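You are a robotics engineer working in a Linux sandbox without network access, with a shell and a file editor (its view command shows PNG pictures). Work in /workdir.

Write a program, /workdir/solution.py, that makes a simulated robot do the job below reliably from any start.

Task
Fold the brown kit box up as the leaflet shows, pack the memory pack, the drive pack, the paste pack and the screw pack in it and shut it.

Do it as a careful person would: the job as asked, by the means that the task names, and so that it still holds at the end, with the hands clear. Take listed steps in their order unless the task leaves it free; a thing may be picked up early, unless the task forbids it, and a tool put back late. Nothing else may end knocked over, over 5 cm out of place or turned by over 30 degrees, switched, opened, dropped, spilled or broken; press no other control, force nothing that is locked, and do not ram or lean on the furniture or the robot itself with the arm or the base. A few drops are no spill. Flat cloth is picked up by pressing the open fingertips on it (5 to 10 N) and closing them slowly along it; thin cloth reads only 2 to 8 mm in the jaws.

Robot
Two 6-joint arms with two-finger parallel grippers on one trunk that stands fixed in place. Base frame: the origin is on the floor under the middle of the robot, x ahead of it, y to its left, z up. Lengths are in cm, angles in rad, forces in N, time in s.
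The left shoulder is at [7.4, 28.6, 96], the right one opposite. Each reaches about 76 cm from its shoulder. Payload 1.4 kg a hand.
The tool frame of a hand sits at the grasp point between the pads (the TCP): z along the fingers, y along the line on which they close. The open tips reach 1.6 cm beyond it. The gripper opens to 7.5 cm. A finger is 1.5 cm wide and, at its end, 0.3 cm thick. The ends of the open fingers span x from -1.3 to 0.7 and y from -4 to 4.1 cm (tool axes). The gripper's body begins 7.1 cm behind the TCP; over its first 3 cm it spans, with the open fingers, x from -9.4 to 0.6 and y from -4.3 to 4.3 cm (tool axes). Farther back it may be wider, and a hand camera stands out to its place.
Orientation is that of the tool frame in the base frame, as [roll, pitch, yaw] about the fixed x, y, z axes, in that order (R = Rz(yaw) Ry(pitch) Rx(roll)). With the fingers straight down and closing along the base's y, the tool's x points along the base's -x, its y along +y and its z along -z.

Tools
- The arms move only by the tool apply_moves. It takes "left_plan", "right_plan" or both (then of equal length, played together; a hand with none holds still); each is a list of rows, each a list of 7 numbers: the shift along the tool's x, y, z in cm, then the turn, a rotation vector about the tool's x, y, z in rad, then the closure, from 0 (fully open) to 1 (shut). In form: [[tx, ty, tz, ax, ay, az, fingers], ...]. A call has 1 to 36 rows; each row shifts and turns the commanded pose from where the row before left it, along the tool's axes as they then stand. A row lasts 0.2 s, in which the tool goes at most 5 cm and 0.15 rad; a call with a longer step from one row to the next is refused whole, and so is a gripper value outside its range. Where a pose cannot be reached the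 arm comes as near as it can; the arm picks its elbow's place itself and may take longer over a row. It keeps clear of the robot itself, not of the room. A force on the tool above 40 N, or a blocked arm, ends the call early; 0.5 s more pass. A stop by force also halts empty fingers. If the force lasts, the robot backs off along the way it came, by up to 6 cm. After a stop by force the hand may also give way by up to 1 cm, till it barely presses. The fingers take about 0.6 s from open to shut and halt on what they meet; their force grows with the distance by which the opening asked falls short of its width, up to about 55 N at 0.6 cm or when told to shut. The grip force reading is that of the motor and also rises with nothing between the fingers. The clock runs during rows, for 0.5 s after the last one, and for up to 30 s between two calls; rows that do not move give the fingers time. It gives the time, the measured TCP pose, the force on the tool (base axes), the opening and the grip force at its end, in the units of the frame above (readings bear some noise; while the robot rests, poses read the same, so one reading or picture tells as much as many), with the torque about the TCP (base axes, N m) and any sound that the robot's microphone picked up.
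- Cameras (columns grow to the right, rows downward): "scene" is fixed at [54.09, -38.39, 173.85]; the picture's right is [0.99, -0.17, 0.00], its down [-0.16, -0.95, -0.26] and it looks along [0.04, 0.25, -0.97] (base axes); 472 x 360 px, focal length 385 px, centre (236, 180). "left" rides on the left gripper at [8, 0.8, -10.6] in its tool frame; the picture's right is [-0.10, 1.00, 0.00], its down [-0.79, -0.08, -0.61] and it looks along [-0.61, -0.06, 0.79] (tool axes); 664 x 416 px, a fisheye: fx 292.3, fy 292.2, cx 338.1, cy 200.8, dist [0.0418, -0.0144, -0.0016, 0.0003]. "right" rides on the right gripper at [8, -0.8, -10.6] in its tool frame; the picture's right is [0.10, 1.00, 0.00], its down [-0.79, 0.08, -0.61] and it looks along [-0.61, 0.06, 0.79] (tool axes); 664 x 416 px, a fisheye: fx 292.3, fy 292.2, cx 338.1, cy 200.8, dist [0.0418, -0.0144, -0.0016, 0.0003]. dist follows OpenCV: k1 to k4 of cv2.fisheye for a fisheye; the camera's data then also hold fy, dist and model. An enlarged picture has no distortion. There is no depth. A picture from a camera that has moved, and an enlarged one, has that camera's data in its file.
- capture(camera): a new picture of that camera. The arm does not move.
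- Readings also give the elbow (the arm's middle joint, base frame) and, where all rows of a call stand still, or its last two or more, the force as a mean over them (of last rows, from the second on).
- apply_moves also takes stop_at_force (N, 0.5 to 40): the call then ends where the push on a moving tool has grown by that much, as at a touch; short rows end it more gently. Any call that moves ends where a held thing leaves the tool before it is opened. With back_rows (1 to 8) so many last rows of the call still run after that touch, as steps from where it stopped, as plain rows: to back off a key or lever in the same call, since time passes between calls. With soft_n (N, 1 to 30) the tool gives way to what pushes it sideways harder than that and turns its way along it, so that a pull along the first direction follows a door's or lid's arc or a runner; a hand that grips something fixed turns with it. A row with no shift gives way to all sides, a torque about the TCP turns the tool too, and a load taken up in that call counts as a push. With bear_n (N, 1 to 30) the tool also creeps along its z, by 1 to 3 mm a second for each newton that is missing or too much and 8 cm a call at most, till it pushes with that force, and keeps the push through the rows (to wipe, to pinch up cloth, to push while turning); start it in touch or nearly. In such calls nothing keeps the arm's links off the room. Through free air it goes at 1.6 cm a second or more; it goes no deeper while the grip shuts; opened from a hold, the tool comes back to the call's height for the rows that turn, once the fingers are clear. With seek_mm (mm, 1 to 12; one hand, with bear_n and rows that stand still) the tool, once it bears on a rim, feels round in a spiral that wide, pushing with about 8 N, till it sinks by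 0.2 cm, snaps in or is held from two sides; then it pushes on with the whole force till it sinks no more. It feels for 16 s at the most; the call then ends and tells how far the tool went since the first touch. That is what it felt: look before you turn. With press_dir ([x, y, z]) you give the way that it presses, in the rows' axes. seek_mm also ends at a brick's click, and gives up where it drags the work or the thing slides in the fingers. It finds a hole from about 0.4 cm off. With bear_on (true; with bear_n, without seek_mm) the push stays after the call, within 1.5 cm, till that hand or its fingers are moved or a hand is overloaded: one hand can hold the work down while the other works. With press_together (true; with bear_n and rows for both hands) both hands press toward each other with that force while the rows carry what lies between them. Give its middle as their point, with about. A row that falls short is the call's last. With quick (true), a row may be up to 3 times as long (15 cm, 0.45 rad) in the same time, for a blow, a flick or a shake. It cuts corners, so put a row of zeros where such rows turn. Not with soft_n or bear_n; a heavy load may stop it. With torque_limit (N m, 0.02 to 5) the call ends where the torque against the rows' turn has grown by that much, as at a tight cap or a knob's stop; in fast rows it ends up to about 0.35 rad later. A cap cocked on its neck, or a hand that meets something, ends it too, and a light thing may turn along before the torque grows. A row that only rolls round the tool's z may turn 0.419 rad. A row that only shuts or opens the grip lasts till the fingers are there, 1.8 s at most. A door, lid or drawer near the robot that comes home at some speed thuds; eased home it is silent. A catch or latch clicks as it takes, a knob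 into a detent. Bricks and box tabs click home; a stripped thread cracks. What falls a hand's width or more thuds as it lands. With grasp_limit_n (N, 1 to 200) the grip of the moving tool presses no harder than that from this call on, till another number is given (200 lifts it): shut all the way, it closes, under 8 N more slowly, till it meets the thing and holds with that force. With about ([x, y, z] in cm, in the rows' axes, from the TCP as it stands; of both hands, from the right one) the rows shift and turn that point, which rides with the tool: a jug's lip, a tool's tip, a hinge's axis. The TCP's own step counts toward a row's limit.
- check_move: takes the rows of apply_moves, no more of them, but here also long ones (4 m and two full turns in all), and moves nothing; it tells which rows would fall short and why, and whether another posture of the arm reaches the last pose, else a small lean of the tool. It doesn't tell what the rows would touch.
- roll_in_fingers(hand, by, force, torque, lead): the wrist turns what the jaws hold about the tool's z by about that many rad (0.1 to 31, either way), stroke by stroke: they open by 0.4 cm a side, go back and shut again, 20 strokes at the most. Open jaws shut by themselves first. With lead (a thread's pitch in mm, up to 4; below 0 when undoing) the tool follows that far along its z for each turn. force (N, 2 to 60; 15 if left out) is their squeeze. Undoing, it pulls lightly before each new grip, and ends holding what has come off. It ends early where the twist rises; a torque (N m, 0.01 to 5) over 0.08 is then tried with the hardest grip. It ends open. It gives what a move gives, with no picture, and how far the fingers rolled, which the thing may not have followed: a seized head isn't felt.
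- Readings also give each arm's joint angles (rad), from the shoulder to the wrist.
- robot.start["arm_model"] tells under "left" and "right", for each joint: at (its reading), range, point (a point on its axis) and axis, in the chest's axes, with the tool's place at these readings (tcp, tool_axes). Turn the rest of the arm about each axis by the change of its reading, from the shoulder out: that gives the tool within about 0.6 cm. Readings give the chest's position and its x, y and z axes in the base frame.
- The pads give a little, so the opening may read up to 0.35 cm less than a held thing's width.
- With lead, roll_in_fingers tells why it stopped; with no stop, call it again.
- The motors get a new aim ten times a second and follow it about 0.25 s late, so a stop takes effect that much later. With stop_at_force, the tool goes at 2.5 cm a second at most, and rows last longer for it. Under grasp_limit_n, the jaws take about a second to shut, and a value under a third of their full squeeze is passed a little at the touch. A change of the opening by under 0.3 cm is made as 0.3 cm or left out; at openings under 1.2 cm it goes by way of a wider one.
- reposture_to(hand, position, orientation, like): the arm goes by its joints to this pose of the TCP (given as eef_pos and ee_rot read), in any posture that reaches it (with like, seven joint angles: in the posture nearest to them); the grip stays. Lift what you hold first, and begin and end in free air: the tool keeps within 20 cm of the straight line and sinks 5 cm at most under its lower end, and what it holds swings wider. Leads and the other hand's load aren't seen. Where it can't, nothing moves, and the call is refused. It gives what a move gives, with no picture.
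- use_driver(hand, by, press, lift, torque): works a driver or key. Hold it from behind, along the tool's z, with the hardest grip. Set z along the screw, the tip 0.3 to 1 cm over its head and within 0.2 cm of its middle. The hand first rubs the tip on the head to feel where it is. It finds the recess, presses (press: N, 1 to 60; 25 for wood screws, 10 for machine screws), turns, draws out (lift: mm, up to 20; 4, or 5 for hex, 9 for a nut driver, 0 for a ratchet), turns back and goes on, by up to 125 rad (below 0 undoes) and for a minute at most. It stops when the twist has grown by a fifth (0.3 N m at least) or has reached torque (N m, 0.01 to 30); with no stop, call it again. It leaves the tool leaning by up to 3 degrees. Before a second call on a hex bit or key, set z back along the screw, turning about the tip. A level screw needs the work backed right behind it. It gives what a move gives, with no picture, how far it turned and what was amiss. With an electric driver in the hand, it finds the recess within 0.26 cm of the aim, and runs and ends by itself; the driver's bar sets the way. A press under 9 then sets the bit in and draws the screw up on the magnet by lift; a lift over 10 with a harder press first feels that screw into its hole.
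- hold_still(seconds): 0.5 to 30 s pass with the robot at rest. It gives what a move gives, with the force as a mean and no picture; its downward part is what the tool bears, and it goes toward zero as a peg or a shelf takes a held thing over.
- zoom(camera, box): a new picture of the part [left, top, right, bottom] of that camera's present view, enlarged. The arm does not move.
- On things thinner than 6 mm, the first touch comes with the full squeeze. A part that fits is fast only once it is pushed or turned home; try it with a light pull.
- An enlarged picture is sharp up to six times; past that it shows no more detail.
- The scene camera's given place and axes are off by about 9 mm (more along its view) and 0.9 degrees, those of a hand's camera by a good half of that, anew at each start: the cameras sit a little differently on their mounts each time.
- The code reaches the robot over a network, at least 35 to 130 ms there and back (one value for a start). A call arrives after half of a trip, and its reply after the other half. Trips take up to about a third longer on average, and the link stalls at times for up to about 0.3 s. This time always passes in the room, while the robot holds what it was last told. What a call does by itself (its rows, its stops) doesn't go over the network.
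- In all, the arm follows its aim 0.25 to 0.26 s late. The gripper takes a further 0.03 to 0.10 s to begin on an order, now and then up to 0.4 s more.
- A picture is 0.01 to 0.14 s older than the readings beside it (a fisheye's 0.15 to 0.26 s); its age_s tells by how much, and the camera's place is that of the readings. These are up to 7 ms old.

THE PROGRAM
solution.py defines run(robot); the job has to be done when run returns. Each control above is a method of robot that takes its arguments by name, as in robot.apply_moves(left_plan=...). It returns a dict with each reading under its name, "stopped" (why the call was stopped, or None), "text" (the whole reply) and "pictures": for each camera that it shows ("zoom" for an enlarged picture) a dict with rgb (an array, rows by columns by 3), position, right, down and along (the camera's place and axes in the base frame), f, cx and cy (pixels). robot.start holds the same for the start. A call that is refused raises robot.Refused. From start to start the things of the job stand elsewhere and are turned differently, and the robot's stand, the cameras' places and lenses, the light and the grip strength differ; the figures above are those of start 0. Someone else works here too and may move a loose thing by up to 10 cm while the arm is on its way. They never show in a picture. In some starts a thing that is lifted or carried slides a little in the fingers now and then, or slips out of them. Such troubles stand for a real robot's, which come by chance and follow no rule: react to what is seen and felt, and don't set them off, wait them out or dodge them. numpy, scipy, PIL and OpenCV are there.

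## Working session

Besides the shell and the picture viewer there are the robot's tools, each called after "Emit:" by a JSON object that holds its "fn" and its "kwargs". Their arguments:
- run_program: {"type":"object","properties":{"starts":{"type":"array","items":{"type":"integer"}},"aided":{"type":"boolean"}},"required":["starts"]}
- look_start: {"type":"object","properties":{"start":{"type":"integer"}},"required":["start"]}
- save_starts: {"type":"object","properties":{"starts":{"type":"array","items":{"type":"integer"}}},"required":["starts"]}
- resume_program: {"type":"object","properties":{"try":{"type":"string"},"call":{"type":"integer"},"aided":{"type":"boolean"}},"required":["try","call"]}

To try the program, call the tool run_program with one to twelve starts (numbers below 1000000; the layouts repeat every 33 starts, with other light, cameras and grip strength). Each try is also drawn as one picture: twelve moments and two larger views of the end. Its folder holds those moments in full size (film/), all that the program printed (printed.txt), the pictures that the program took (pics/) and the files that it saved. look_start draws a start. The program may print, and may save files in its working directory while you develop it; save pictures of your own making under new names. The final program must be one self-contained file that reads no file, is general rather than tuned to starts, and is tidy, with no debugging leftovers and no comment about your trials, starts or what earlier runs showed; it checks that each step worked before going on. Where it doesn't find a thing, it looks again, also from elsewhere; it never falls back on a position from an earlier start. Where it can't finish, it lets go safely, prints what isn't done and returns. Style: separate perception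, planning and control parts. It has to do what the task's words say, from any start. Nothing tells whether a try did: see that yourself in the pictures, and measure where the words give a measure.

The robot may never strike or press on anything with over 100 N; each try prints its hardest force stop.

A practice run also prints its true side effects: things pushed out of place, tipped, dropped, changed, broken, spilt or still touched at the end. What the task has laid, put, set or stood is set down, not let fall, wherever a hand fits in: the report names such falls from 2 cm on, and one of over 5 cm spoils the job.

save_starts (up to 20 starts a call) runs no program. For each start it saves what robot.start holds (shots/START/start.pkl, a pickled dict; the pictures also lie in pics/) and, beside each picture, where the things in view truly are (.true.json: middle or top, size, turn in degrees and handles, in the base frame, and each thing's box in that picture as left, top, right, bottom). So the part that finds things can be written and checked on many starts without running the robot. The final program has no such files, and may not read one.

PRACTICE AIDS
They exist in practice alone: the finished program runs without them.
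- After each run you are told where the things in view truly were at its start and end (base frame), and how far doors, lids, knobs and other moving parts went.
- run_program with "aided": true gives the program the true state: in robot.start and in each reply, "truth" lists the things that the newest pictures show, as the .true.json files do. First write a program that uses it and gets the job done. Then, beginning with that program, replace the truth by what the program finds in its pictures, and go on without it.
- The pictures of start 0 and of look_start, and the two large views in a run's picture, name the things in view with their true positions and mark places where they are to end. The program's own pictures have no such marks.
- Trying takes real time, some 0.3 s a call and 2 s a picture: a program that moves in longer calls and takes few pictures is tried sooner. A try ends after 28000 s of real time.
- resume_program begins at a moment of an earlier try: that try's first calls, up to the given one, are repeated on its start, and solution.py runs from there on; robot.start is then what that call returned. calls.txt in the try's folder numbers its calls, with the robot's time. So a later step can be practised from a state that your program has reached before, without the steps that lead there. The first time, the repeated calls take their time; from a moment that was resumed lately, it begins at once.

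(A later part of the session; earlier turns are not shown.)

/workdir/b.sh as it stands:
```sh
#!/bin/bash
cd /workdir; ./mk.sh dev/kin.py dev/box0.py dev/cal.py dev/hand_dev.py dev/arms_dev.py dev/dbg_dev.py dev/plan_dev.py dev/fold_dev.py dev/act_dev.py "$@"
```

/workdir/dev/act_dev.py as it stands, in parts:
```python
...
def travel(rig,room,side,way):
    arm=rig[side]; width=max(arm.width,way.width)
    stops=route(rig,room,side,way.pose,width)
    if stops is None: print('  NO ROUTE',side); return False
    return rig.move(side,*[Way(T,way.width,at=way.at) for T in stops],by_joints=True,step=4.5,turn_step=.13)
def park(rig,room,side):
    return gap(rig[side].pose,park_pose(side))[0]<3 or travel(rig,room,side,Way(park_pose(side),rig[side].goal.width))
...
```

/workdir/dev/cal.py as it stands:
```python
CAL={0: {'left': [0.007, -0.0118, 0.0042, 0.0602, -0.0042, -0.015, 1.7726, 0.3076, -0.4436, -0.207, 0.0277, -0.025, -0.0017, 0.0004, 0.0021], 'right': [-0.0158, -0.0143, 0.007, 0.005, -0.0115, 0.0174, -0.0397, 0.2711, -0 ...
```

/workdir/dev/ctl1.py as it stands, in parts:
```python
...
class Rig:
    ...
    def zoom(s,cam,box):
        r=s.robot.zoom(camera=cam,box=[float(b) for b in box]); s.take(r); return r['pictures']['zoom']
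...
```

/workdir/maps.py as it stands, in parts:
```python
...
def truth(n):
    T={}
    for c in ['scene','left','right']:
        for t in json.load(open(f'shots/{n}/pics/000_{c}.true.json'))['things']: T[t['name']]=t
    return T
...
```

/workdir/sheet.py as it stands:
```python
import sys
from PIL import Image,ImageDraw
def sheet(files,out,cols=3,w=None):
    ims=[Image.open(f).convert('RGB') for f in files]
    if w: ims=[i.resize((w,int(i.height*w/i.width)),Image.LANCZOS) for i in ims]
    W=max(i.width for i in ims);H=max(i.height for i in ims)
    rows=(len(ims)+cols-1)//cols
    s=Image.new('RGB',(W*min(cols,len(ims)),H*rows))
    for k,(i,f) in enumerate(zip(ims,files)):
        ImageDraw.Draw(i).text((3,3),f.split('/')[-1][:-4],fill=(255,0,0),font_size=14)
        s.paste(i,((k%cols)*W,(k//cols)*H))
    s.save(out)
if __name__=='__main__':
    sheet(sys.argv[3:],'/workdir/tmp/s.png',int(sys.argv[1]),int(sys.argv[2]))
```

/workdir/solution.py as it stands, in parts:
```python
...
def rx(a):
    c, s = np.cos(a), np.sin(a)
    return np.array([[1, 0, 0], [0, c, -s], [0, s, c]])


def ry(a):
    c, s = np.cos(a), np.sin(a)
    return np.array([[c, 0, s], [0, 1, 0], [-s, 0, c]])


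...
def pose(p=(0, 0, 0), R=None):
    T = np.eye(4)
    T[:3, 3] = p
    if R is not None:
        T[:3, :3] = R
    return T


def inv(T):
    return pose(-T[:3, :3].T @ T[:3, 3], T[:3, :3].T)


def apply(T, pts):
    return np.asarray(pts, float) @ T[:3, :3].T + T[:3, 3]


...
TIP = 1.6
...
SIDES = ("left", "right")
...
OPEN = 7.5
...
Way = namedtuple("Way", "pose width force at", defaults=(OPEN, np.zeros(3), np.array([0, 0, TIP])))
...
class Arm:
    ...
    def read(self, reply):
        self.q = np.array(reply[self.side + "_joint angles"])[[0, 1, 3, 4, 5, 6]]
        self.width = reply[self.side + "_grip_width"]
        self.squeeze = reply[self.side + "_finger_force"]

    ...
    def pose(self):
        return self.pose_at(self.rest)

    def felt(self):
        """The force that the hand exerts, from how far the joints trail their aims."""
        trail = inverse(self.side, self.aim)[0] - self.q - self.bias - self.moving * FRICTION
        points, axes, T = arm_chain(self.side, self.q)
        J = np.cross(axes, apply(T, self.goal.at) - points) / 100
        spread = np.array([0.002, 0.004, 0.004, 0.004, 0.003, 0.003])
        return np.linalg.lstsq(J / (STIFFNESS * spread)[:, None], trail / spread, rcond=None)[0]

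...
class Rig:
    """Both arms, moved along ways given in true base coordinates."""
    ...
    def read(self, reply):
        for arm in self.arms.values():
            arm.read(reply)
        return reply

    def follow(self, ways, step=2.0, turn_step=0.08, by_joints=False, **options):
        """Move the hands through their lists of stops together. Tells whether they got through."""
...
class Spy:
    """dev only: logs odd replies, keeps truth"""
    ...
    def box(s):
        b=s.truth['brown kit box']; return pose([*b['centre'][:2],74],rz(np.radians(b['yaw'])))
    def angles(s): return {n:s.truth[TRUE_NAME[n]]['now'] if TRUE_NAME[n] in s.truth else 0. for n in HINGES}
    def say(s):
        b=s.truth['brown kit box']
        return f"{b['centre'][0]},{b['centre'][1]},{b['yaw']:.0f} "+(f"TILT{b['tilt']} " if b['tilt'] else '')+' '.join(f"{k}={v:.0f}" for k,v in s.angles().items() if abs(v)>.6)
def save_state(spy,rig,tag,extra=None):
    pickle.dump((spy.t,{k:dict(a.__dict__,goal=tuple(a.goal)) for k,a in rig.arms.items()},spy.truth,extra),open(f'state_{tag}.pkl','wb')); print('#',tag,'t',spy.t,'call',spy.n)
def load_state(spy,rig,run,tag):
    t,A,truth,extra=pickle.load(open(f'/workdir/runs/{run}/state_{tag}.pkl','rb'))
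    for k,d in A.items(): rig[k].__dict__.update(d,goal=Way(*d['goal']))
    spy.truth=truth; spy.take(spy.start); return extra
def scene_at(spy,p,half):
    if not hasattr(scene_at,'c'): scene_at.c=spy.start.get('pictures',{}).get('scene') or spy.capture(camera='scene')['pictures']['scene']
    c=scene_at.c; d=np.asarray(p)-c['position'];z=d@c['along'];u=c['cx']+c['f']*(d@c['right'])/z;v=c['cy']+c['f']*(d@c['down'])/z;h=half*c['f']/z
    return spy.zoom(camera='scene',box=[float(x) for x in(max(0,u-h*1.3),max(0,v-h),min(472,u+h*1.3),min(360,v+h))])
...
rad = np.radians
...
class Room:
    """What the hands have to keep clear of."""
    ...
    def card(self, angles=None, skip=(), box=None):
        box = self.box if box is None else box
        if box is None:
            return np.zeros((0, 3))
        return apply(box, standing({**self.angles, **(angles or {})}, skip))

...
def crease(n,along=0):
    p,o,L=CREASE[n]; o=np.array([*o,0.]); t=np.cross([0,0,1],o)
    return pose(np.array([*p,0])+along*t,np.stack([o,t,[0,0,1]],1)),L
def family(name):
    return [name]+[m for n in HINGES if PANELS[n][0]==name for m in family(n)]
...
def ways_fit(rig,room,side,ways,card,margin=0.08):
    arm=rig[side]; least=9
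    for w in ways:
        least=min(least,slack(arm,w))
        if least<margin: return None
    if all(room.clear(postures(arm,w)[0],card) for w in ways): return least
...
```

```bash
cd /workdir; cat dev/plan_dev.py dev/fold_dev.py dev/act_dev.py dev/sweep_dev.py dev/e7.py dev/util.py dev/fake.py maps.py
```

```text
from arms_dev import *
from box0 import *
# ---------------------------------------------------------------- planning: room for the hands

rad = np.radians
BODY_FRONT = 17.0


def panel_points(name, step=0.8):
    poly = np.array(PANELS[name][3])
    rim = [np.linspace(a, b, int(np.ceil(np.linalg.norm(b - a) / step)), endpoint=False)
           for a, b in zip(poly, np.roll(poly, -1, 0))]
    low, high = poly.min(0), poly.max(0)
    grid = np.stack(np.meshgrid(np.arange(low[0] + 0.6, high[0], 1.2), np.arange(low[1] + 0.5, high[1], 1.2)), -1)
    grid = grid.reshape(-1, 2)
    flat = np.vstack(rim + [grid[inside(poly, grid)]])
    return np.c_[flat, np.zeros(len(flat))]


PANEL_POINTS = {name: panel_points(name) for name in NAMES}


def standing(angles, skip=()):
    """Points of the card that stand above the table, in the box frame."""
    F = frames(angles)
    points = np.vstack([apply(F[name], PANEL_POINTS[name]) for name in NAMES if name not in skip])
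    return points[points[:, 2] > 0.6]


def hand_skin(width):
    """Points on the hand's surface, in the tool frame; the fingers' ends are left out."""
    blades = [[x, s * (width / 2 + t), z] for z, back, thick in zip(BLADE_Z[:-1], BLADE_BACK, BLADE_THICK)
              for x in (back, back / 2, 0.55) for t in (0, thick) for s in (-1, 1)]
    corners = [[b[i, 0], b[j, 1], b[k, 2]] for b in HAND_BLOCKS for i in (0, 1) for j in (0, 1) for k in (0, 1)]
    return np.array(blades + corners)


def link_balls(side, q):
    """Centres of balls of radius LINK that cover the wrist and the forearm."""
    points = arm_chain(side, q)[0]
    return np.vstack([np.linspace(points[4], points[3], 3), np.linspace(points[3], points[2], 8)[1:]])


LINK = 4.0
Posture = namedtuple("Posture", "pose width skin links")


def posture(arm, q, width):
    T = arm.pose_at(q)
    return Posture(T, width, apply(T, hand_skin(width)), link_balls(arm.side, q))


def apart(a, b):
    """The least distance between two arms."""
    links = np.linalg.norm(a.links[:, None] - b.links, axis=-1).min() - 2 * LINK
    return min(links, *(min(hand_clearance(p.pose, p.width, o.skin).min(),
                            hand_clearance(p.pose, p.width, o.links).min() - LINK) for p, o in ((a, b), (b, a))))


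def postures(arm, way):
    """Where the arm stands at this stop and, if it pushes, where it is told to go."""
    q = arm.joints_for(way.pose)
    qs = [q, q + lead(arm.side, q, way)] if np.any(way.force) else [q]
    return [posture(arm, q, way.width) for q in qs]


def slack(arm, way):
    """Least margin of the joints to their ends and of the hand to the robot's body."""
    reach = inverse(arm.side, pose(-arm.errors[6:9]) @ way.pose)[1]
    if reach < -0.1:
        return reach
    q = arm.joints_for(way.pose)
    least = reach + 0.05
    for q in (q, q + lead(arm.side, q, way)):
        skin = apply(forward(arm.side, q), hand_skin(way.width))
        near = skin[np.abs(skin[:, 1]) < 47, 0]
        least = min(least, (q - Q_LOW).min(), (Q_HIGH - q).min(), 2.95 - q[2],
                    0.08 + 0.1 * (near.min(initial=99) - BODY_FRONT))
    return least


class Room:
    """What the hands have to keep clear of."""

    def __init__(self):
        self.box = None
        self.angles = {}
        self.things = np.zeros((0, 3))

    def card(self, angles=None, skip=(), box=None):
        box = self.box if box is None else box
        if box is None:
            return np.zeros((0, 3))
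        return apply(box, standing({**self.angles, **(angles or {})}, skip))

    def clear(self, stand, card, margin=0.3):
        if stand.skin[:, 2].min() < TABLE + min(margin, 0.3):
            return False
        if len(card) and hand_clearance(stand.pose, stand.width, card).min() < margin:
            return False
        if len(self.things):
            near = self.things[np.linalg.norm(self.things - stand.pose[:3, 3], axis=1) < 30]
            if len(near) and hand_clearance(stand.pose, stand.width, near).min() < 1.5:
                return False
            tall = self.things[self.things[:, 2] > stand.links[:, 2].min() - 6]
            if len(tall) and np.linalg.norm(tall[:, None] - stand.links, axis=-1).min() < LINK + 1.5:
                return False
        return True


def raised(T, height):
    return pose([0, 0, max(0, TABLE + height - apply(T, [0, 0, TIP])[2])]) @ T


def backed(T, far):
    return T @ pose([0, 0, -far])


def tool_pose(tip, pitch=90, heading=0, roll=0, at=(0, 0, TIP)):
    """Fingers pointing `pitch` degrees below the level toward `heading`; at roll 0 the camera is underneath."""
    R = rz(rad(heading)) @ ry(rad(pitch)) @ TOOL_AXES @ rz(rad(roll))
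    return pose(np.asarray(tip, float) - R @ np.asarray(at, float), R)


def park_pose(side):
    return tool_pose([30, -38 * MIRROR[side], TABLE + 19], 80, -20 * MIRROR[side])


def route(rig, room, side, goal, width):
    """Poses through which the arm can go by its joints to the goal without touching anything."""
    arm, other = rig[side], rig[OTHER[side]]
    rival = [posture(other, other.q, other.width)] + postures(other, other.goal)[1:]
    card, start = room.card(), arm.goal.pose
    known = {}

    def leg(A, B):
        key = (id(A), id(B))
        if key not in known:
            qa, qb = arm.joints_for(A), arm.joints_for(B)
            far, angle = gap(A, B)
            known[key] = B is goal or slack(arm, Way(B, width)) > 0.03
            for s in np.linspace(0, 1, int(max(far, angle * 12)) // 2 + 3)[1:-1]:
                if not known[key]:
                    break
                stand = posture(arm, qa + s * (qb - qa), width)
                free = min(gap(stand.pose, start)[0], gap(stand.pose, goal)[0])
                known[key] = (room.clear(stand, card, min(1.5, 0.3 * free - 0.5))
                              and stand.skin[np.abs(stand.skin[:, 1]) < 47, 0].min(initial=99) > BODY_FRONT - 1.5 + min(2, 0.3 * free)
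                              and apply(stand.pose, [0, 0, TIP])[2] > TABLE + min(3, 0.3 * free)
                              and min(apart(stand, r) for r in rival) > min(2, 0.3 + 0.3 * free))
        return known[key]

    def exits(T):
        return [T, raised(T, 8), backed(T, 7), raised(T, 14), backed(T, 13), raised(backed(T, 7), 22)]

    outs, ins = exits(start), exits(goal)
    middle = pose((start[:3, 3] + goal[:3, 3]) / 2)
    vias = [None, park_pose(side)] + [raised(tool_pose([max(middle[0, 3], 33), y, TABLE], 75), height)
                                      for height in (13, 24) for y in (middle[1, 3], -22 * MIRROR[side])]
    options = sorted((i + j + 3 * k, i, j, k) for i in range(len(outs)) for j in range(len(ins)) for k in range(len(vias)))
    for _, i, j, k in options:
        stops = [T for T in (start, outs[i], vias[k], ins[j], goal) if T is not None]
        stops = [T for n, T in enumerate(stops) if n == 0 or T is not stops[n - 1]]
        if all(leg(A, B) for A, B in zip(stops, stops[1:])):
            return stops[1:]
    return None
from plan_dev import *
import itertools
# ---------------------------------------------------------------- planning: strokes
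CREASE={'sideL':((-9.15,0),(-1,0),4.78),'sideR':((9.15,0),(1,0),4.78),'wingL':((-8.76,18),(-1,0),3.89),'wingR':((8.76,18),(1,0),3.89),'flap':((0,22.24),(0,1),3.9),'inner':((0,-11.3),(0,-1),5.0)}
ALONG={'sideL':(0,-2,2,-4,4),'sideR':(0,-2,2,-4,4),'wingL':(0,),'wingR':(0,),'flap':(0,-3,3,-5.5,5.5),'inner':(0,-1.5,1.5)}
Stroke=namedtuple('Stroke','side ways moving note')
def crease(n,along=0):
    p,o,L=CREASE[n]; o=np.array([*o,0.]); t=np.cross([0,0,1],o)
    return pose(np.array([*p,0])+along*t,np.stack([o,t,[0,0,1]],1)),L
def family(name):
    return [name]+[m for n in HINGES if PANELS[n][0]==name for m in family(n)]
def nip_ways(C,L,rest,face,tilt,top,press=12,goal=160):
    """One fingertip on the parent panel, the other behind the flap's edge; lean over and shut."""
    r=rad(rest); h=L*np.sin(r); d=min(OPEN-L*np.cos(r)-.6,L+.5)
    def way(lean,width,z=CARD,force=press,told=None):
        R=ry(-rad(lean))@rx(rad(tilt))@np.array([[0,face,0],[face,0,0],[0,0,-1.]])
        at=np.array([-0.4*np.sign(R[2,0])*min(1,abs(tilt)/10),-face*width/2,TIP])
        return Way(C@pose(np.array([-d,0,z])-R@at,R),width if told is None else told,DOWN*force,at)
    first=-3.5 if rest<7 else 0
    land=[way(first,OPEN,h+1.3,0),way(first,OPEN,CARD+.4,0),way(first,OPEN,CARD,0),way(first,OPEN)]
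    width=d+L*np.cos(r); work=[way(first,width,told=1.3)]; lean=first; over=rest>40
    while lean<top:
        lean=min(top,lean+7.5); rise=(d*np.sin(rad(lean))+h)/L
        over=over or rise>.68
        width=max(width-.8,2) if over else d*np.cos(rad(lean))+L*np.sqrt(1-rise**2)
        work.append(way(lean,width,told=1.3))
    if over or rest>18:
        while width>1.5:
            width=max(width-.8,1.5); work.append(way(lean,width,told=1.3))
        work+=[work[-1]]*2
        if d>L:
            work+=[way(12,1.8,told=1.3),way(6,1.8,told=1.3),way(6,1.8,told=1.3)]; lean=6; width=2
    leave=[way(lean,(width+OPEN)/2,force=press/2),way(lean*.75,OPEN,force=press/4),way(lean*.6,OPEN,CARD+.6,0),way(lean*.4,OPEN,L+1.2,0)]
    return land,work,leave
def ways_fit(rig,room,side,ways,card,margin=0.08):
    arm=rig[side]; least=9
    for w in ways:
        least=min(least,slack(arm,w))
        if least<margin: return None
    if all(room.clear(postures(arm,w)[0],card) for w in ways): return least
def plan_nip(rig,room,name,box,sides=SIDES):
    rest=room.angles.get(name,0)+(room.angles.get('top',0) if name=='inner' else 0)
    card=room.card(skip=family('top' if name=='inner' else name),box=box); options=[]
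    for side,along,face,tilt in itertools.product(sides,ALONG[name],(1,-1),(0,-8,8,-16,16,-24,24)):
        for top in ((48,41,34,26) if rest<18 else (34,26) if rest<40 else (30,22)):
            options.append((abs(along)+abs(tilt)*.7-top,side,along,face,tilt,top))
    for cost,side,along,face,tilt,top in sorted(options):
        C,L=crease(name,along); ways=nip_ways(box@C,L,rest,face,tilt,top)
        key=[ways[0][-1],max(ways[1],key=lambda w:-w.pose[2,2]*-1),ways[0][0],ways[1][-1],*ways[1][2::2],*ways[2]]
        if ways_fit(rig,room,side,key,card): return Stroke(side,ways,None,(side,along,face,tilt,top))
def hold_ways(box,spot,jaws,tilt,width,press):
    R=rz(rad(jaws))@ry(rad(tilt))@np.diag([-1,1,-1.])
    at=np.array([-0.4*np.sign(R[2,0])*min(1,abs(tilt)/10),0,TIP]); T=box@pose(np.array([*spot,CARD])-R@at,R)
    return [Way(pose([0,0,1.5])@T,width,at=at),Way(T,width,at=at),Way(T,width,DOWN*press,at)]
def plan_drag(rig,room,goal,spots=((0,2),(0,5),(0,-2),(0,9),(0,13))):
    card=room.card(); best=None
    for side,spot,jaws,tilt in itertools.product(SIDES,spots,range(0,360,15),(0,-15,15,-28,28)):
        a,b=(hold_ways(B,spot,jaws,tilt,OPEN,7) for B in (room.box,goal))
        if min(inverse(side,w[1].pose)[1] for w in (a,b))<.1: continue
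        score=min(.35,*(slack(rig[side],w[2]) for w in (a,b)))-abs(tilt)*.005-abs(spot[1]-3)*.01
        if (best is None or score>best[0]) and ways_fit(rig,room,side,a,card): best=(score,side,a,b,(spot,jaws,tilt))
    return best
from fold_dev import *
def travel(rig,room,side,way):
    arm=rig[side]; width=max(arm.width,way.width)
    stops=route(rig,room,side,way.pose,width)
    if stops is None: print('  NO ROUTE',side); return False
    return rig.move(side,*[Way(T,way.width,at=way.at) for T in stops],by_joints=True,step=4.5,turn_step=.13)
def park(rig,room,side):
    return gap(rig[side].pose,park_pose(side))[0]<3 or travel(rig,room,side,Way(park_pose(side),rig[side].goal.width))
def nip(rig,room,stroke,F=9):
    side=stroke.side; land,work,leave=stroke.ways
    if not (park(rig,room,OTHER[side]) and travel(rig,room,side,land[0])): return False
    rig.move(side,land[1],step=1.2); rig.settle(side)
    arm=rig[side]; rig.move(side,*land[2:],step=.5); w=[]
    for i in range(3):
        rig.move(side,work[0],work[0],grasp_limit_n=F); w.append((arm.width,arm.squeeze))
        if arm.squeeze>.6*F and arm.width<7.3 or arm.width<6: break
    rig.move(side,*work[1:],step=4,turn_step=.135); w.append((arm.width,arm.squeeze))
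    rig.move(side,*leave[:3],step=2,turn_step=.12,grasp_limit_n=200); rig.anchor(side)
    rig.move(side,leave[3])
    return w
def drag(rig,room,goal):
    _,side,a,b,note=plan_drag(rig,room,goal)
    park(rig,room,OTHER[side]); travel(rig,room,side,a[0]); rig.settle(side); rig.move(side,*a[1:],step=.5)
    way=b[1].pose[:3,3]-a[1].pose[:3,3]; pull=way/max(1,np.linalg.norm(way))*3
    rig.move(side,a[2]._replace(force=a[2].force+pull),b[2]._replace(force=b[2].force+pull),b[1],b[0],step=1.2,turn_step=.05)
    return side,note
from act_dev import *
HOLD_SPOTS=[(u,v) for u in (-5,-2.5,0,2.5,5) for v in (-13.5,-8.5,-3.5,0,3.5,8.5,13,17)]
def sweep_ways(C,L,rest,mode,face,lean,tilt,F=5):
    G=np.array([[-1,0,0],[0,1,0],[0,0,-1.]]) if mode=='edge' else np.array([[0,face,0],[face,0,0],[0,0,-1.]])
    width={'edge':2.0 if tilt==0 else 0,'pad':OPEN,'back':0}[mode]
    def way(x,z,fx=0,fz=0,lean=lean):
        R=ry(-rad(lean))@rx(rad(tilt))@G
        low=-0.4*np.sign(R[2,0])*min(1,abs(tilt)/10)
        at=np.array({'edge':[0.4,0,TIP],'pad':[low,face*width/2,TIP],'back':[low,-face*.25,TIP]}[mode])
        return Way(C@pose(np.array([x,0,z])-R@at,R),width,C[:3,:3]@[fx,0,fz],at)
    r=rad(rest); x0=L*np.cos(r); gap_=L*np.sin(r); z0=max(0,gap_-1.5); hold=gap_-z0; down=-4*(z0==0); F=F*np.interp(rest,[8,25],[1,.4])
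    land=[way(x0+.6,gap_+1.5),way(x0+.5,z0+.4),way(x0+.5,z0),way(x0+.45,z0,0,down)]
    work=[way(x0+.1,z0,-F,down*.7),way(x0,z0,-F,down*.3)]
    for a in (5,12,20,30,40):
        if a>rest+3:
            f=F*np.interp(a,[15,40],[1,.5]); t=rad(a)
            work.append(way(L*np.cos(t),L*np.sin(t)-hold,-f*np.cos(t),-f*np.sin(t)*.5+.5))
    R=.66*L
    for a in (70,95,120,145,165):
        if a>rest+10:
            t=rad(a); work.append(way(R*np.cos(t),.14+R*np.sin(t)+.15*(a>100),-1*np.sin(t),1*min(0,np.cos(t))))
    work+=[way(-R,.5,0,-6)]*2
    return land,work,[way(-R,.9),way(-R+.6,2.6),way(.8,L+.8),way(1.2,L+2.5)]
def holder_for(rig,room,side,stands,box,F,P,card,spots,press=12):
    arm=rig[side]; options=[]
    for spot,jaws,tilt in itertools.product(spots,range(0,360,30),(0,-20,20,-38,38)):
        w=hold_ways(box,spot,jaws,tilt,6.0,press)
        q,m=inverse(side,w[1].pose)
        if m>.1:
            d=apply(box,[*spot,0])-P
            options.append((abs(np.cross(d,F)[2])*.1+abs(tilt)*.02-6*min(m,.4),len(options),w,(spot,jaws,tilt)))
    for cost,_,w,note in sorted(options):
        w=w+[w[2]._replace(force=w[2].force-F*.6)]
        mine=postures(arm,w[3])
        for i,s in enumerate(stands):
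            if min(apart(m,s) for m in mine)<1.8:
                stands.insert(0,stands.pop(i)); break
        else:
            if ways_fit(rig,room,side,w,card): return Stroke(side,w,None,(note,round(cost,1)))
def plan_sweep(rig,room,name,box,modes=('pad','edge','back'),tries=5):
    rest=room.angles.get(name,0); options=[]; card=room.card(skip=family(name),box=box)
    for side,along,mode in itertools.product(SIDES,ALONG[name],modes):
        for face,lean,tilt in itertools.product((1,) if mode=='edge' else (1,-1),{'pad':(-7,),'edge':(-8,0,8,15),'back':(-15,-8,0)}[mode],(0,-10,10,-20,20,-30,30)):
            options.append((abs(along)*.5+abs(tilt)*.15+max(0,lean+15*(mode=='back'))*.25+(mode=='edge')*(1+2*(tilt!=0)),side,along,mode,face,lean,tilt))
    for cost,side,along,mode,face,lean,tilt in sorted(options):
        C,L=crease(name,along); ways=sweep_ways(box@C,L,rest,mode,face,lean,tilt); flat=sum(ways,[])
        if not ways_fit(rig,room,side,flat,card): continue
        stands=[p for w in flat[::2] for p in postures(rig[side],w)]; hard=ways[1][0]
        h=holder_for(rig,room,OTHER[side],stands,box,hard.force*[1,1,0],apply(hard.pose,hard.at),np.vstack([room.card({name:a},box=box) for a in (45,90,135)]),HOLD_SPOTS)
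        if h: return Stroke(side,ways,None,(side,along,mode,face,lean,tilt)),h
        tries-=1
        if not tries: return None
def hold(rig,room,h):
    travel(rig,room,h.side,h.ways[0]); rig.settle(h.side); rig.move(h.side,*h.ways[1:3],step=.6)
def unhold(rig,h):
    rig.move(h.side,h.ways[1],h.ways[0],step=.8)
def sweep(rig,room,s,h,spy):
    side=s.side; land,work,leave=s.ways
    travel(rig,room,side,land[0]); hold(rig,room,h)
    rig.move(side,land[1],step=1.2); rig.settle(side); rig.move(side,*land[2:],step=.5); log=[rig[side].felt().round(0)]
    rig.follow({side:work[:-6],h.side:[h.ways[3]]*(len(work)-8)+[h.ways[2]]*2},step=.45); log.append(spy.say())
    rig.move(side,*work[-6:],step=.8); log+=[spy.say(),rig[side].felt().round(0)]
    rig.move(side,*leave,step=1.2); unhold(rig,h)
    return log
def slide_ways(C,L,face,tilt,top,press=9):
    d=OPEN-L-.6
    def way(lean,width,x,z=CARD,force=press):
        R=ry(-rad(lean))@rx(rad(tilt))@np.array([[0,face,0],[face,0,0],[0,0,-1.]])
        at=np.array([-0.4*np.sign(R[2,0])*min(1,abs(tilt)/10),-face*width/2,TIP])
        return Way(C@pose(np.array([x,0,z])-R@at,R),width,DOWN*force,at)
    land=[way(-3.5,OPEN,-d,1.3,0),way(-3.5,OPEN,-d,CARD+.4,0),way(-3.5,OPEN,-d,CARD,0),way(-3.5,OPEN,-d)]
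    work=[way(-3.5,OPEN-.35*i,min(0,-d+max(0,.35*i-.6))) for i in (1,2,3)]; x=-d+.45; lean=-3.5
    while lean<top:
        lean=min(top,lean+5); x+=(.3 if lean<25 else .2)
        width=(-x*np.cos(rad(lean))+np.sqrt(L*L-(x*np.sin(rad(lean)))**2)) if x<0 else L-x
        work.append(way(lean,width-.15,min(x,0)))
    return land,work,[way(lean,(width+OPEN)/2,-.5,force=3),way(lean*.75,OPEN,-1,CARD+.3,0),way(lean*.6,OPEN,-1.5,CARD+.8,0),way(lean*.4,OPEN,-1.5,L+1.2,0)]
def slide(rig,room,s,name):
    side,along,face,tilt,top=s.note; C,L=crease(name,along); land,work,leave=slide_ways(room.box@C,L,face,tilt,min(top,41))
    park(rig,room,OTHER[side]); travel(rig,room,side,land[0]); rig.move(side,land[1],step=1.2); rig.settle(side); rig.move(side,*land[2:],step=.5)
    rig.move(side,*work,step=4,turn_step=.135); w=(rig[side].width,rig[side].squeeze,round(work[-1].width,2))
    rig.move(side,*leave[:3]); rig.anchor(side); rig.move(side,leave[3]); return w
def run(robot):
    spy=Spy(robot); rig=Rig(spy); room=Room(); c=CAL[9]
    for k in SIDES: rig[k].errors=np.array(c[k]); rig[k].goal=Way(rig[k].pose)
    def look(): room.box=spy.box(); room.angles=spy.angles()
    look()
    for k in SIDES: park(rig,room,k)
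    spy.capture(camera='scene')
    for i in range(2):
        look(); drag(rig,room,pose([38,11,74],rz(rad(-36))))
    save_state(spy,rig,'placed')
    for n in ('wingL','sideR','wingR','flap','sideL'):
        look()
        if n in ('wingL','sideR'):
            s=plan_nip(rig,room,n,room.box); print(n,'slide',s.note,slide(rig,room,s,n),'->',spy.say())
        for i in range(2):
            look()
            if room.angles[n]>78: break
            p=plan_sweep(rig,room,n,room.box)
            if p is None: print(n,'no plan'); break
            print(n,p[0].note,p[1].note,*sweep(rig,room,*p,spy),'->',spy.angles()[n])
    save_state(spy,rig,'flaps')
import json,numpy as np,cv2,glob,pickle
from PIL import Image
from kin import *
np.set_printoptions(precision=3,suppress=True,linewidth=170)
def load(f):
    f=f.replace('.png','').replace('.json','')
    p=json.load(open(f+'.json'))
    for k in ('position','right','down','along','dist'):
        if k in p: p[k]=np.array(p[k])
    p['rgb']=np.array(Image.open(f+'.png').convert('RGB')); return p
def cam_pose(p):
    U,_,Vt=np.linalg.svd(np.stack([p['right'],p['down'],p['along']],1)); return pose(p['position'],U@Vt)
def proj(p,pts,C=None):
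    d=apply(inv(cam_pose(p) if C is None else C),pts)
    if p.get('model')=='fisheye':
        r=np.hypot(d[...,0],d[...,1])+1e-9; t=np.arctan2(r,d[...,2]); k=p['dist']
        s=t*(1+k[0]*t**2+k[1]*t**4+k[2]*t**6+k[3]*t**8)/r
        return np.stack([p['cx']+p['f']*s*d[...,0],p['cy']+p['fy']*s*d[...,1]],-1)
    return np.stack([p['cx']+p['f']*d[...,0]/d[...,2],p['cy']+p['f']*d[...,1]/d[...,2]],-1)
import sys,pickle,json; sys.path.insert(0,'dev'); sys.path.insert(0,'.')
from maps import truth
class Fake:
    def __init__(s,n): s.start=pickle.load(open(f'shots/{n}/start.pkl','rb')); s.start['truth']=list(truth(n).values())
import pickle,json,numpy as np,cv2
def truth(n):
    T={}
    for c in ['scene','left','right']:
        for t in json.load(open(f'shots/{n}/pics/000_{c}.true.json'))['things']: T[t['name']]=t
    return T
if __name__=='__main__':
  S=2.6
  tiles=[]
  for n in range(33):
    s=pickle.load(open(f'shots/{n}/start.pkl','rb'));p=s['pictures']['scene']
    ys=60-np.arange(int(120*S))/S; xs=100-np.arange(int(100*S))/S
    X,Y=np.meshgrid(xs,ys,indexing='ij')
    d=np.stack([X,Y,0*X+74],-1)-p['position']
    z=d@p['along'];u=p['cx']+p['f']*(d@p['right'])/z;v=p['cy']+p['f']*(d@p['down'])/z
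    im=cv2.remap(p['rgb'],u.astype('f4'),v.astype('f4'),cv2.INTER_LINEAR)
    px=lambda x,y:(int((60-y)*S),int((100-x)*S))
    for y in (30,-30):
        cv2.circle(im,px(6,y),int(48*S),(255,0,255),1);cv2.circle(im,px(6,y),int(66*S),(0,255,0),1)
    cv2.circle(im,px(40,0),3,(255,0,0),-1)
    cv2.putText(im,str(n),(5,20),0,0.7,(255,0,0),2)
    tiles.append(im)
    T=truth(n)
    print(n,[ (round(np.hypot(T[k]['centre'][0]-6,T[k]['centre'][1]-30)),round(np.hypot(T[k]['centre'][0]-6,T[k]['centre'][1]+30))) for k in ('brown kit box','drive pack','memory pack','paste pack','screw pack')])
  tiles+=[0*tiles[0]]*3
  im=np.vstack([np.hstack(tiles[i*6:i*6+6]) for i in range(6)])
  cv2.imwrite('tmp/s.png',im[...,::-1])
```

```bash
cd /workdir
cat > dev/sq_dev.py <<'EOF'
from act_dev import *
def edge_way(C,face,lean,tilt):
    def way(x,z,fx=0,fz=0,lean=lean,width=OPEN):
        R=ry(-rad(lean))@rx(rad(tilt))@np.array([[0,face,0],[face,0,0],[0,0,-1.]])
        at=np.array([-0.4*np.sign(R[2,0])*min(1,abs(tilt)/10),face*width/2,TIP])
        return Way(C@pose(np.array([x,0,z])-R@at,R),width,C[:3,:3]@[fx,0,fz],at)
    return way
def pick_edge(rig,room,side,name,N,lean=-6,alongs=(0,)):
    best=None
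    for along,face,tilt in itertools.product(alongs,(1,-1),range(-40,41,8)):
        C,L=crease(name,along); way=edge_way(room.box@C,face,lean,tilt)
        ws=[way(L+.6,1.5),way(L,0,-N,-5),way(L*.7,L*.7,-4)]
        s=ways_fit(rig,room,side,ws,room.card(skip=family(name)))
        if s and (best is None or min(s,.25)-abs(tilt)*.004>best[0]): best=(min(s,.25)-abs(tilt)*.004,way,L,room.box@C,(along,face,tilt))
    return best
def tipinfo(rig,side,C):
    a=rig[side]; p=apply(inv(C),apply(a.pose,a.goal.at)); f=C[:3,:3].T@a.felt(); z=C[:3,:3].T@a.pose[:3,2]
    return f"{side[0]}: x{p[0]:.2f} y{p[1]:.1f} z{p[2]:.2f} f({f[0]:.0f},{f[1]:.0f},{f[2]:.0f}) lean{np.degrees(np.arcsin(z[0])):.0f}"
EOF
cat > dev/e8.py <<'EOF'
def run(robot):
    spy=Spy(robot); rig=Rig(spy); room=Room(); load_state(spy,rig,'027_start9','placed')
    def look(): room.box=spy.box(); room.angles=spy.angles()
    look(); N=13
    for k in SIDES: park(rig,room,k)
    spy.capture(camera='scene'); look()
    P={'left':pick_edge(rig,room,'left','sideL',N),'right':pick_edge(rig,room,'right','sideR',N)}
    print([p[4] for p in P.values()]); L=4.78
    def both(*args,step=.5,tag=''):
        rig.follow({k:[P[k][1](*a) for a in args] for k in SIDES},step=step)
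        print(tag,*[tipinfo(rig,k,P[k][3]) for k in SIDES],spy.say())
    for k in SIDES: travel(rig,room,k,P[k][1](L+.6,1.5))
    both((L+.6,.4),step=1); both((L+.6,.4))
    both((L+.6,0),(L+.5,0,0,-5),tag='down')
    save_state(spy,rig,'down')
    both((L,0,-5,-5),tag='5N'); both((L,0,-N,-5),tag='N')
    spy.capture(camera='left'); spy.capture(camera='right')
    for a,f in ((5,N),(10,N),(18,N*.8),(28,N*.55),(40,N*.35)):
        both((L*np.cos(rad(a)),L*np.sin(rad(a)),-f,0),tag=a)
    spy.capture(camera='left'); spy.capture(camera='right'); scene_at(spy,room.box[:3,3],22)
EOF
./b.sh dev/sq_dev.py dev/e8.py; python3 -c "import ast;ast.parse(open('solution.py').read())"; head -20 runs/027_start9/calls.txt | cut -c1-100
```

```text
1 2.4 s apply_moves
2 4.4 s apply_moves
3 4.5 s capture
4 7.7 s apply_moves
5 8.5 s apply_moves
6 9.3 s apply_moves
7 10.1 s apply_moves
8 11.7 s apply_moves
9 14.7 s apply_moves
10 16.2 s apply_moves
11 17.8 s apply_moves
12 20.0 s apply_moves
13 24.8 s apply_moves
14 25.6 s apply_moves
15 26.5 s apply_moves
16 27.3 s apply_moves
17 28.1 s apply_moves
18 29.2 s apply_moves
19 32.0 s apply_moves
20 33.8 s apply_moves
```

Emit:
{"fn": "resume_program", "kwargs": {"try": "027_start9", "call": 12, "aided": true}}

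```text
start 9: the program ran to its end; ended at 42 s after 22 calls; force stops 0; side effects: none; picture: runs/028_start9/film.png
truly, at the start (base frame, cm): brown kit box middle [45.8, 12.2, 74.1], turned -29.0 degrees; memory pack middle [63.8, -6.5, 75.2], turned -46.0 degrees; brown kit box inside top [45.9, 12.3, 74.3], turned -29.0 degrees; drive pack middle [68.8, -1.6, 75.2], turned -46.0 degrees; paste pack middle [58.7, -11.3, 75.3], turned -46.0 degrees; screw pack middle [53.8, -15.9, 75.3], turned -46.0 degrees; brown kit box left front ear middle [31.5, 10.2, 74.1], turned to -0.0 degrees (shut 90.0, open 0.0); brown kit box left side middle [35.8, 17.8, 74.1], turned to 0.0 degrees (shut 90.0, open 0.0); brown kit box front wall middle [41.7, 4.7, 74.1], turned to -0.0 degrees (shut 90.0, open 0.0); brown kit box wall top middle [40.3, 2.3, 74.1], turned to -0.0 degrees (shut 90.0, open 0.0); brown kit box inner wall middle [39.0, -0.1, 74.1], turned to -0.0 degrees (shut 90.0, open 0.0); brown kit box left back ear middle [39.9, 25.2, 74.1], turned to 0.0 degrees (shut 90.0, open 0.0); brown kit box back wall middle [50.0, 19.7, 74.1], turned to -0.0 degrees (shut 90.0, open 0.0); brown kit box right front ear middle [51.7, -1.1, 74.1], turned to -0.0 degrees (shut 90.0, open 0.0); brown kit box left lid wing middle [45.0, 32.0, 74.1], turned to 0.0 degrees (shut 90.0, open 0.0); brown kit box right side middle [55.9, 6.5, 74.1], turned to 0.0 degrees (shut 90.0, open 0.0)
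truly, at the end (base frame, cm): brown kit box middle [38.1, 11.9, 74.2], turned -35.0 degrees; memory pack middle [63.8, -6.5, 75.2], turned -46.0 degrees; brown kit box inside top [38.2, 12.0, 74.3], turned -35.0 degrees; drive pack middle [68.8, -1.6, 75.2], turned -46.0 degrees; paste pack middle [58.7, -11.3, 75.3], turned -46.0 degrees; screw pack middle [53.8, -15.9, 75.3], turned -46.0 degrees; brown kit box right side middle [47.6, 5.3, 74.2], turned to 0.0 degrees (shut 90.0, open 0.0); brown kit box left side middle [28.6, 18.5, 74.2], turned to -0.0 degrees (shut 90.0, open 0.0); brown kit box right front ear middle [42.6, -1.9, 74.2], turned to 0.0 degrees (shut 90.0, open 0.0); brown kit box front wall middle [33.2, 4.9, 74.2], turned to 0.0 degrees (shut 90.0, open 0.0); brown kit box back wall middle [43.0, 18.9, 74.2], turned to -0.0 degrees (shut 90.0, open 0.0); brown kit box right back ear middle [52.5, 12.3, 74.2], turned to 0.0 degrees (shut 90.0, open 0.0); brown kit box left back ear middle [33.5, 25.5, 74.2], turned to 0.0 degrees (shut 90.0, open 0.0); brown kit box wall top middle [31.6, 2.6, 74.2], turned to -0.0 degrees (shut 90.0, open 0.0); brown kit box left front ear middle [23.6, 11.4, 74.2], turned to 0.0 degrees (shut 90.0, open 0.0); brown kit box inner wall middle [30.1, 0.4, 74.2], turned to -0.0 degrees (shut 90.0, open 0.0)
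truly, parts that move: brown kit box left front ear turns from 90 (shut) to 0 (open) degrees: -0 at the start, -0 to -0 on the way, 0 at the end; brown kit box left side turns from 90 (shut) to 0 (open) degrees: 0 at the start, 0 to 0 on the way, -0 at the end; brown kit box front wall turns from 90 (shut) to 0 (open) degrees: -0 at the start, -0 to 0.1 on the way, 0 at the end; brown kit box wall top turns from 90 (shut) to 0 (open) degrees: -0 at the start, -0 to -0 on the way, -0 at the end; brown kit box inner wall turns from 90 (shut) to 0 (open) degrees: -0 at the start, -0 to -0 on the way, -0 at the end; brown kit box left back ear turns from 90 (shut) to 0 (open) degrees: 0 at the start, 0 to 0 on the way, 0 at the end; brown kit box back wall turns from 90 (shut) to 0 (open) degrees: -0 at the start, -0 to -0 on the way, -0 at the end; brown kit box right front ear turns from 90 (shut) to 0 (open) degrees: -0 at the start, -0 to -0 on the way, 0 at the end
[(0, 1, 0), (0, -1, 24)]
 l: x5.62 y0.0 z0.23 f(-0,-0,1) lean-6 r: x5.42 y-0.1 z0.34 f(-0,0,-0) lean-5 39.0,11.0,-34 
 l: x5.39 y0.0 z0.60 f(-0,0,-2) lean-6 r: x5.37 y-0.1 z0.21 f(-0,-0,1) lean-6 39.0,11.0,-34 
down l: x5.39 y-0.0 z-0.04 f(-0,0,-5) lean-6 r: x5.31 y-0.5 z-0.30 f(-0,0,-5) lean-6 39.0,11.0,-34 
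# down t 32.1 call 7
5N l: x4.19 y-0.2 z0.01 f(-5,0,-5) lean-7 r: x4.81 y-0.4 z-0.28 f(-5,0,-5) lean-6 39.4,10.9,-35 
N l: x3.84 y-0.3 z0.06 f(-12,0,-5) lean-8 r: x4.29 y-0.4 z-0.30 f(-12,-0,-5) lean-7 39.3,10.9,-35 
  !! 35.6 ['stopped in row 1 (left hand): the arm was blocked (hand on something outside); the commanded pose is now the measured one']
5 l: x1.36 y-0.3 z0.70 f(-0,0,-3) lean-5 r: x1.28 y0.3 z0.63 f(-0,1,-2) lean-5 39.3,10.9,-34 
10 l: x-3.14 y-1.3 z2.86 f(-6,1,-1) lean-22 r: x-1.23 y-0.3 z0.27 f(-5,-0,-1) lean-15 38.1,11.9,-35 
18 l: x-2.91 y-1.1 z3.35 f(-3,0,-1) lean-21 r: x-1.22 y-0.6 z0.70 f(-3,0,-0) lean-15 38.1,11.9,-35 
28 l: x-2.73 y-1.0 z4.06 f(-1,0,-3) lean-20 r: x-0.90 y-0.7 z1.20 f(-0,0,1) lean-14 38.1,11.9,-35 
40 l: x-0.73 y-0.5 z4.12 f(-0,0,-3) lean-15 r: x0.11 y-0.7 z2.25 f(-0,-0,1) lean-11 38.1,11.9,-35
```

```bash
cd /workdir; ls runs/028_start9/pics; cat runs/028_start9/calls.txt | tail -24 | tr '\n' ';'; f=$(ls runs/028_start9/pics/*left.png | tail -2 | head -1); g=$(ls runs/028_start9/pics/*right.png | tail -2 | head -1); python3 sheet.py 2 800 $f $g
```

```text
018_scene.json
018_scene.png
027_left.json
027_left.png
028_right.json
028_right.png
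038_left.json
038_left.png
039_right.json
039_right.png
040_scene.json
040_scene.png
041_zoom.json
041_zoom.png
11 17.8 s apply_moves;12 20.0 s apply_moves;13 22.8 s apply_moves;14 22.9 s capture;15 25.5 s apply_moves;16 29.3 s apply_moves;17 30.3 s apply_moves;18 31.1 s apply_moves;19 32.1 s apply_moves;20 33.1 s apply_moves;21 34.1 s apply_moves;22 34.2 s capture;23 34.3 s capture;24 35.6 s apply_moves;25 36.4 s reposture_to;26 37.1 s reposture_to;27 38.9 s apply_moves;28 39.9 s apply_moves;29 40.9 s apply_moves;30 41.9 s apply_moves;31 41.9 s capture;32 42.0 s capture;33 42.1 s capture;34 42.2 s zoom;
```

View /workdir/tmp/s.png

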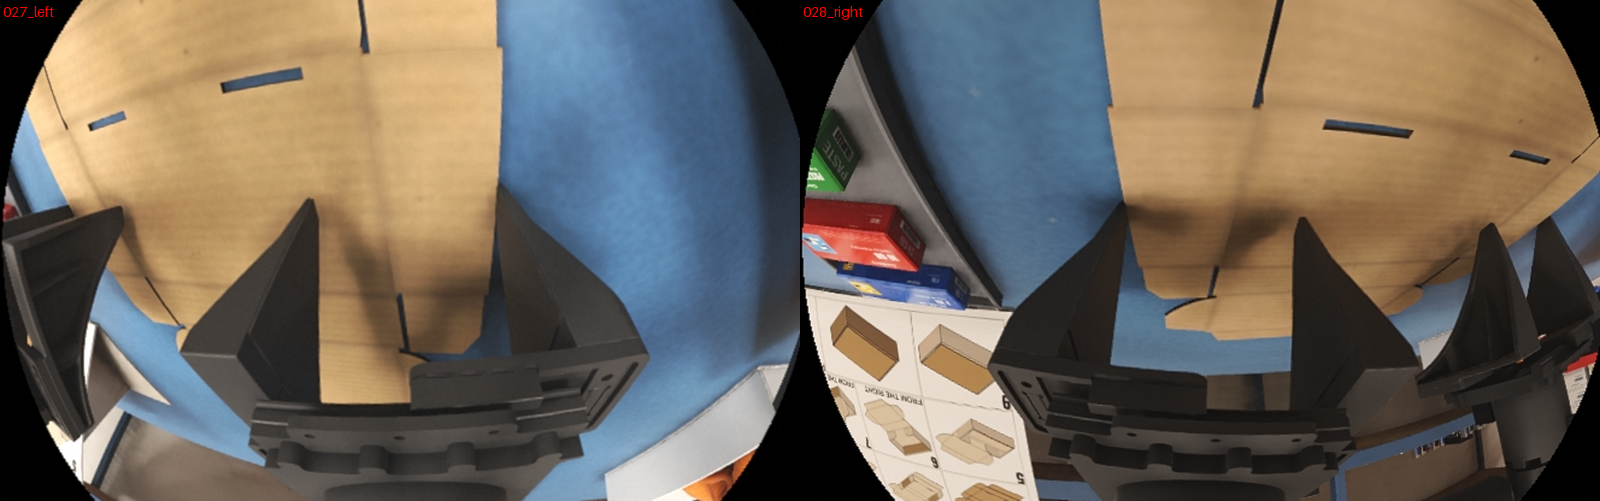

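```bash
cd /workdir; cat >> dev/sq_dev.py <<'EOF'
def tipzoom(spy,side,face,half=26):
    u={('left',1):414,('left',-1):259,('right',1):417,('right',-1):262}[side,face]; v={('left',1):155,('left',-1):168,('right',1):183,('right',-1):172}[side,face]
    spy.zoom(camera=side,box=[u-half*1.3,v-half,u+half*1.3,v+half])
EOF
cat > dev/e8.py <<'EOF'
def run(robot):
    spy=Spy(robot); rig=Rig(spy); room=Room(); load_state(spy,rig,'028_start9','down')
    def look(): room.box=spy.box(); room.angles=spy.angles()
    look(); N=13
    P={'left':pick_edge(rig,room,'left','sideL',N),'right':pick_edge(rig,room,'right','sideR',N)}
    print([p[4] for p in P.values()]); L=4.78
    def both(*args,step=.5,tag=''):
        rig.follow({k:[P[k][1](*a) for a in args] for k in SIDES},step=step)
        print(tag,*[tipinfo(rig,k,P[k][3]) for k in SIDES],spy.say(),spy.truth['brown kit box']['centre'][2])
        for k in SIDES: tipzoom(spy,k,P[k][4][1])
    both((L,0,-5,-5),tag='5N'); both((L,0,-5,-2),tag='5N'); both((L,0,-5,0),tag='5N')
    for z in (.15,.3,.5,.8,1.2): both((L,z,-5,0),tag=z)
EOF
./b.sh dev/sq_dev.py dev/e8.py
```

```text
(no output)
```

Emit:
{"fn": "resume_program", "kwargs": {"try": "028_start9", "call": 19, "aided": true}}

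```text
start 9: the program ran to its end; ended at 40 s after 24 calls; force stops 0; side effects: kit box right side is still touched; kit box left side is still touched; picture: runs/029_start9/film.png
truly, at the start (base frame, cm): brown kit box middle [45.8, 12.2, 74.1], turned -29.0 degrees; memory pack middle [63.8, -6.5, 75.2], turned -46.0 degrees; brown kit box inside top [45.9, 12.3, 74.3], turned -29.0 degrees; drive pack middle [68.8, -1.6, 75.2], turned -46.0 degrees; paste pack middle [58.7, -11.3, 75.3], turned -46.0 degrees; screw pack middle [53.8, -15.9, 75.3], turned -46.0 degrees; brown kit box left front ear middle [31.5, 10.2, 74.1], turned to -0.0 degrees (shut 90.0, open 0.0); brown kit box left side middle [35.8, 17.8, 74.1], turned to 0.0 degrees (shut 90.0, open 0.0); brown kit box front wall middle [41.7, 4.7, 74.1], turned to -0.0 degrees (shut 90.0, open 0.0); brown kit box wall top middle [40.3, 2.3, 74.1], turned to -0.0 degrees (shut 90.0, open 0.0); brown kit box inner wall middle [39.0, -0.1, 74.1], turned to -0.0 degrees (shut 90.0, open 0.0); brown kit box left back ear middle [39.9, 25.2, 74.1], turned to 0.0 degrees (shut 90.0, open 0.0); brown kit box back wall middle [50.0, 19.7, 74.1], turned to -0.0 degrees (shut 90.0, open 0.0); brown kit box right front ear middle [51.7, -1.1, 74.1], turned to -0.0 degrees (shut 90.0, open 0.0); brown kit box left lid wing middle [45.0, 32.0, 74.1], turned to 0.0 degrees (shut 90.0, open 0.0); brown kit box right side middle [55.9, 6.5, 74.1], turned to 0.0 degrees (shut 90.0, open 0.0)
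truly, at the end (base frame, cm): brown kit box middle [39.1, 11.0, 75.2], turned -34.0 degrees; memory pack middle [63.8, -6.5, 75.2], turned -46.0 degrees; brown kit box inside top [39.2, 11.1, 75.3], turned -34.0 degrees; drive pack middle [68.8, -1.6, 75.2], turned -46.0 degrees; paste pack middle [58.7, -11.3, 75.3], turned -46.0 degrees; screw pack middle [53.8, -15.9, 75.3], turned -46.0 degrees; brown kit box left side middle [29.5, 17.5, 75.4], turned to -0.0 degrees (shut 90.0, open 0.0); brown kit box right side middle [48.7, 4.5, 74.9], turned to 0.0 degrees (shut 90.0, open 0.0); brown kit box right front ear middle [43.8, -2.7, 75.0], turned to 0.0 degrees (shut 90.0, open 0.0); brown kit box left back ear middle [34.3, 24.5, 75.3], turned to 0.0 degrees (shut 90.0, open 0.0); brown kit box left front ear middle [24.6, 10.2, 75.5], turned to 0.0 degrees (shut 90.0, open 0.0); brown kit box right back ear middle [53.4, 11.6, 74.8], turned to 0.0 degrees (shut 90.0, open 0.0); brown kit box front wall middle [34.3, 3.9, 75.3], turned to 0.0 degrees (shut 90.0, open 0.0); brown kit box back wall middle [43.9, 18.1, 75.0], turned to -0.3 degrees (shut 90.0, open 0.0); brown kit box wall top middle [32.8, 1.6, 75.3], turned to 0.0 degrees (shut 90.0, open 0.0); brown kit box inner wall middle [31.3, -0.6, 75.3], turned to 0.0 degrees (shut 90.0, open 0.0)
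truly, parts that move: brown kit box left front ear turns from 90 (shut) to 0 (open) degrees: -0 at the start, -0 to -0 on the way, 0 at the end; brown kit box left side turns from 90 (shut) to 0 (open) degrees: 0 at the start, 0 to 0 on the way, -0 at the end; brown kit box front wall turns from 90 (shut) to 0 (open) degrees: -0 at the start, -0 to -0 on the way, 0 at the end; brown kit box wall top turns from 90 (shut) to 0 (open) degrees: -0 at the start, -0 to -0 on the way, 0 at the end; brown kit box inner wall turns from 90 (shut) to 0 (open) degrees: -0 at the start, -0 to -0 on the way, 0 at the end; brown kit box left back ear turns from 90 (shut) to 0 (open) degrees: 0 at the start, 0 to 0 on the way, 0 at the end; brown kit box back wall turns from 90 (shut) to 0 (open) degrees: -0 at the start, -0.3 to -0 on the way, -0.3 at the end; brown kit box right front ear turns from 90 (shut) to 0 (open) degrees: -0 at the start, -0 to -0 on the way, 0 at the end
[(0, 1, 0), (0, -1, 24)]
5N l: x5.23 y0.1 z-0.05 f(-5,0,-5) lean-5 r: x4.71 y-0.4 z-0.31 f(-5,0,-5) lean-6 39.0,11.0,-34  74.2
5N l: x4.08 y-0.1 z0.09 f(-4,0,-2) lean-7 r: x4.79 y-0.3 z-0.25 f(-5,0,-2) lean-5 39.4,10.9,-34  74.2
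5N l: x4.25 y-0.0 z0.05 f(-5,-0,0) lean-7 r: x4.69 y-0.3 z-0.14 f(-5,0,0) lean-5 39.2,11.0,-34  74.2
0.15 l: x4.23 y-0.0 z0.26 f(-5,-0,-0) lean-7 r: x4.66 y-0.2 z0.10 f(-5,0,-0) lean-5 39.2,11.0,-34  74.4
0.3 l: x4.22 y0.0 z0.56 f(-5,0,-2) lean-7 r: x4.66 y-0.2 z0.10 f(-5,0,0) lean-5 39.2,11.0,-34 TILT1  74.5
0.5 l: x4.26 y0.0 z0.73 f(-5,0,-2) lean-7 r: x4.67 y-0.2 z0.20 f(-5,-0,1) lean-5 39.2,11.0,-34 TILT1  74.6
0.8 l: x4.26 y0.0 z0.99 f(-5,0,-1) lean-7 r: x4.67 y-0.2 z0.44 f(-5,-0,1) lean-5 39.2,11.0,-34 TILT1  74.9
1.2 l: x4.33 y0.0 z1.32 f(-5,-0,-0) lean-7 r: x4.64 y-0.3 z0.61 f(-5,-0,1) lean-5 39.1,11.0,-34 TILT1  75.1
```

```bash
cd /workdir; python3 sheet.py 4 400 $(ls runs/029_start9/pics/*zoom.png)
```

```text
(no output)
```

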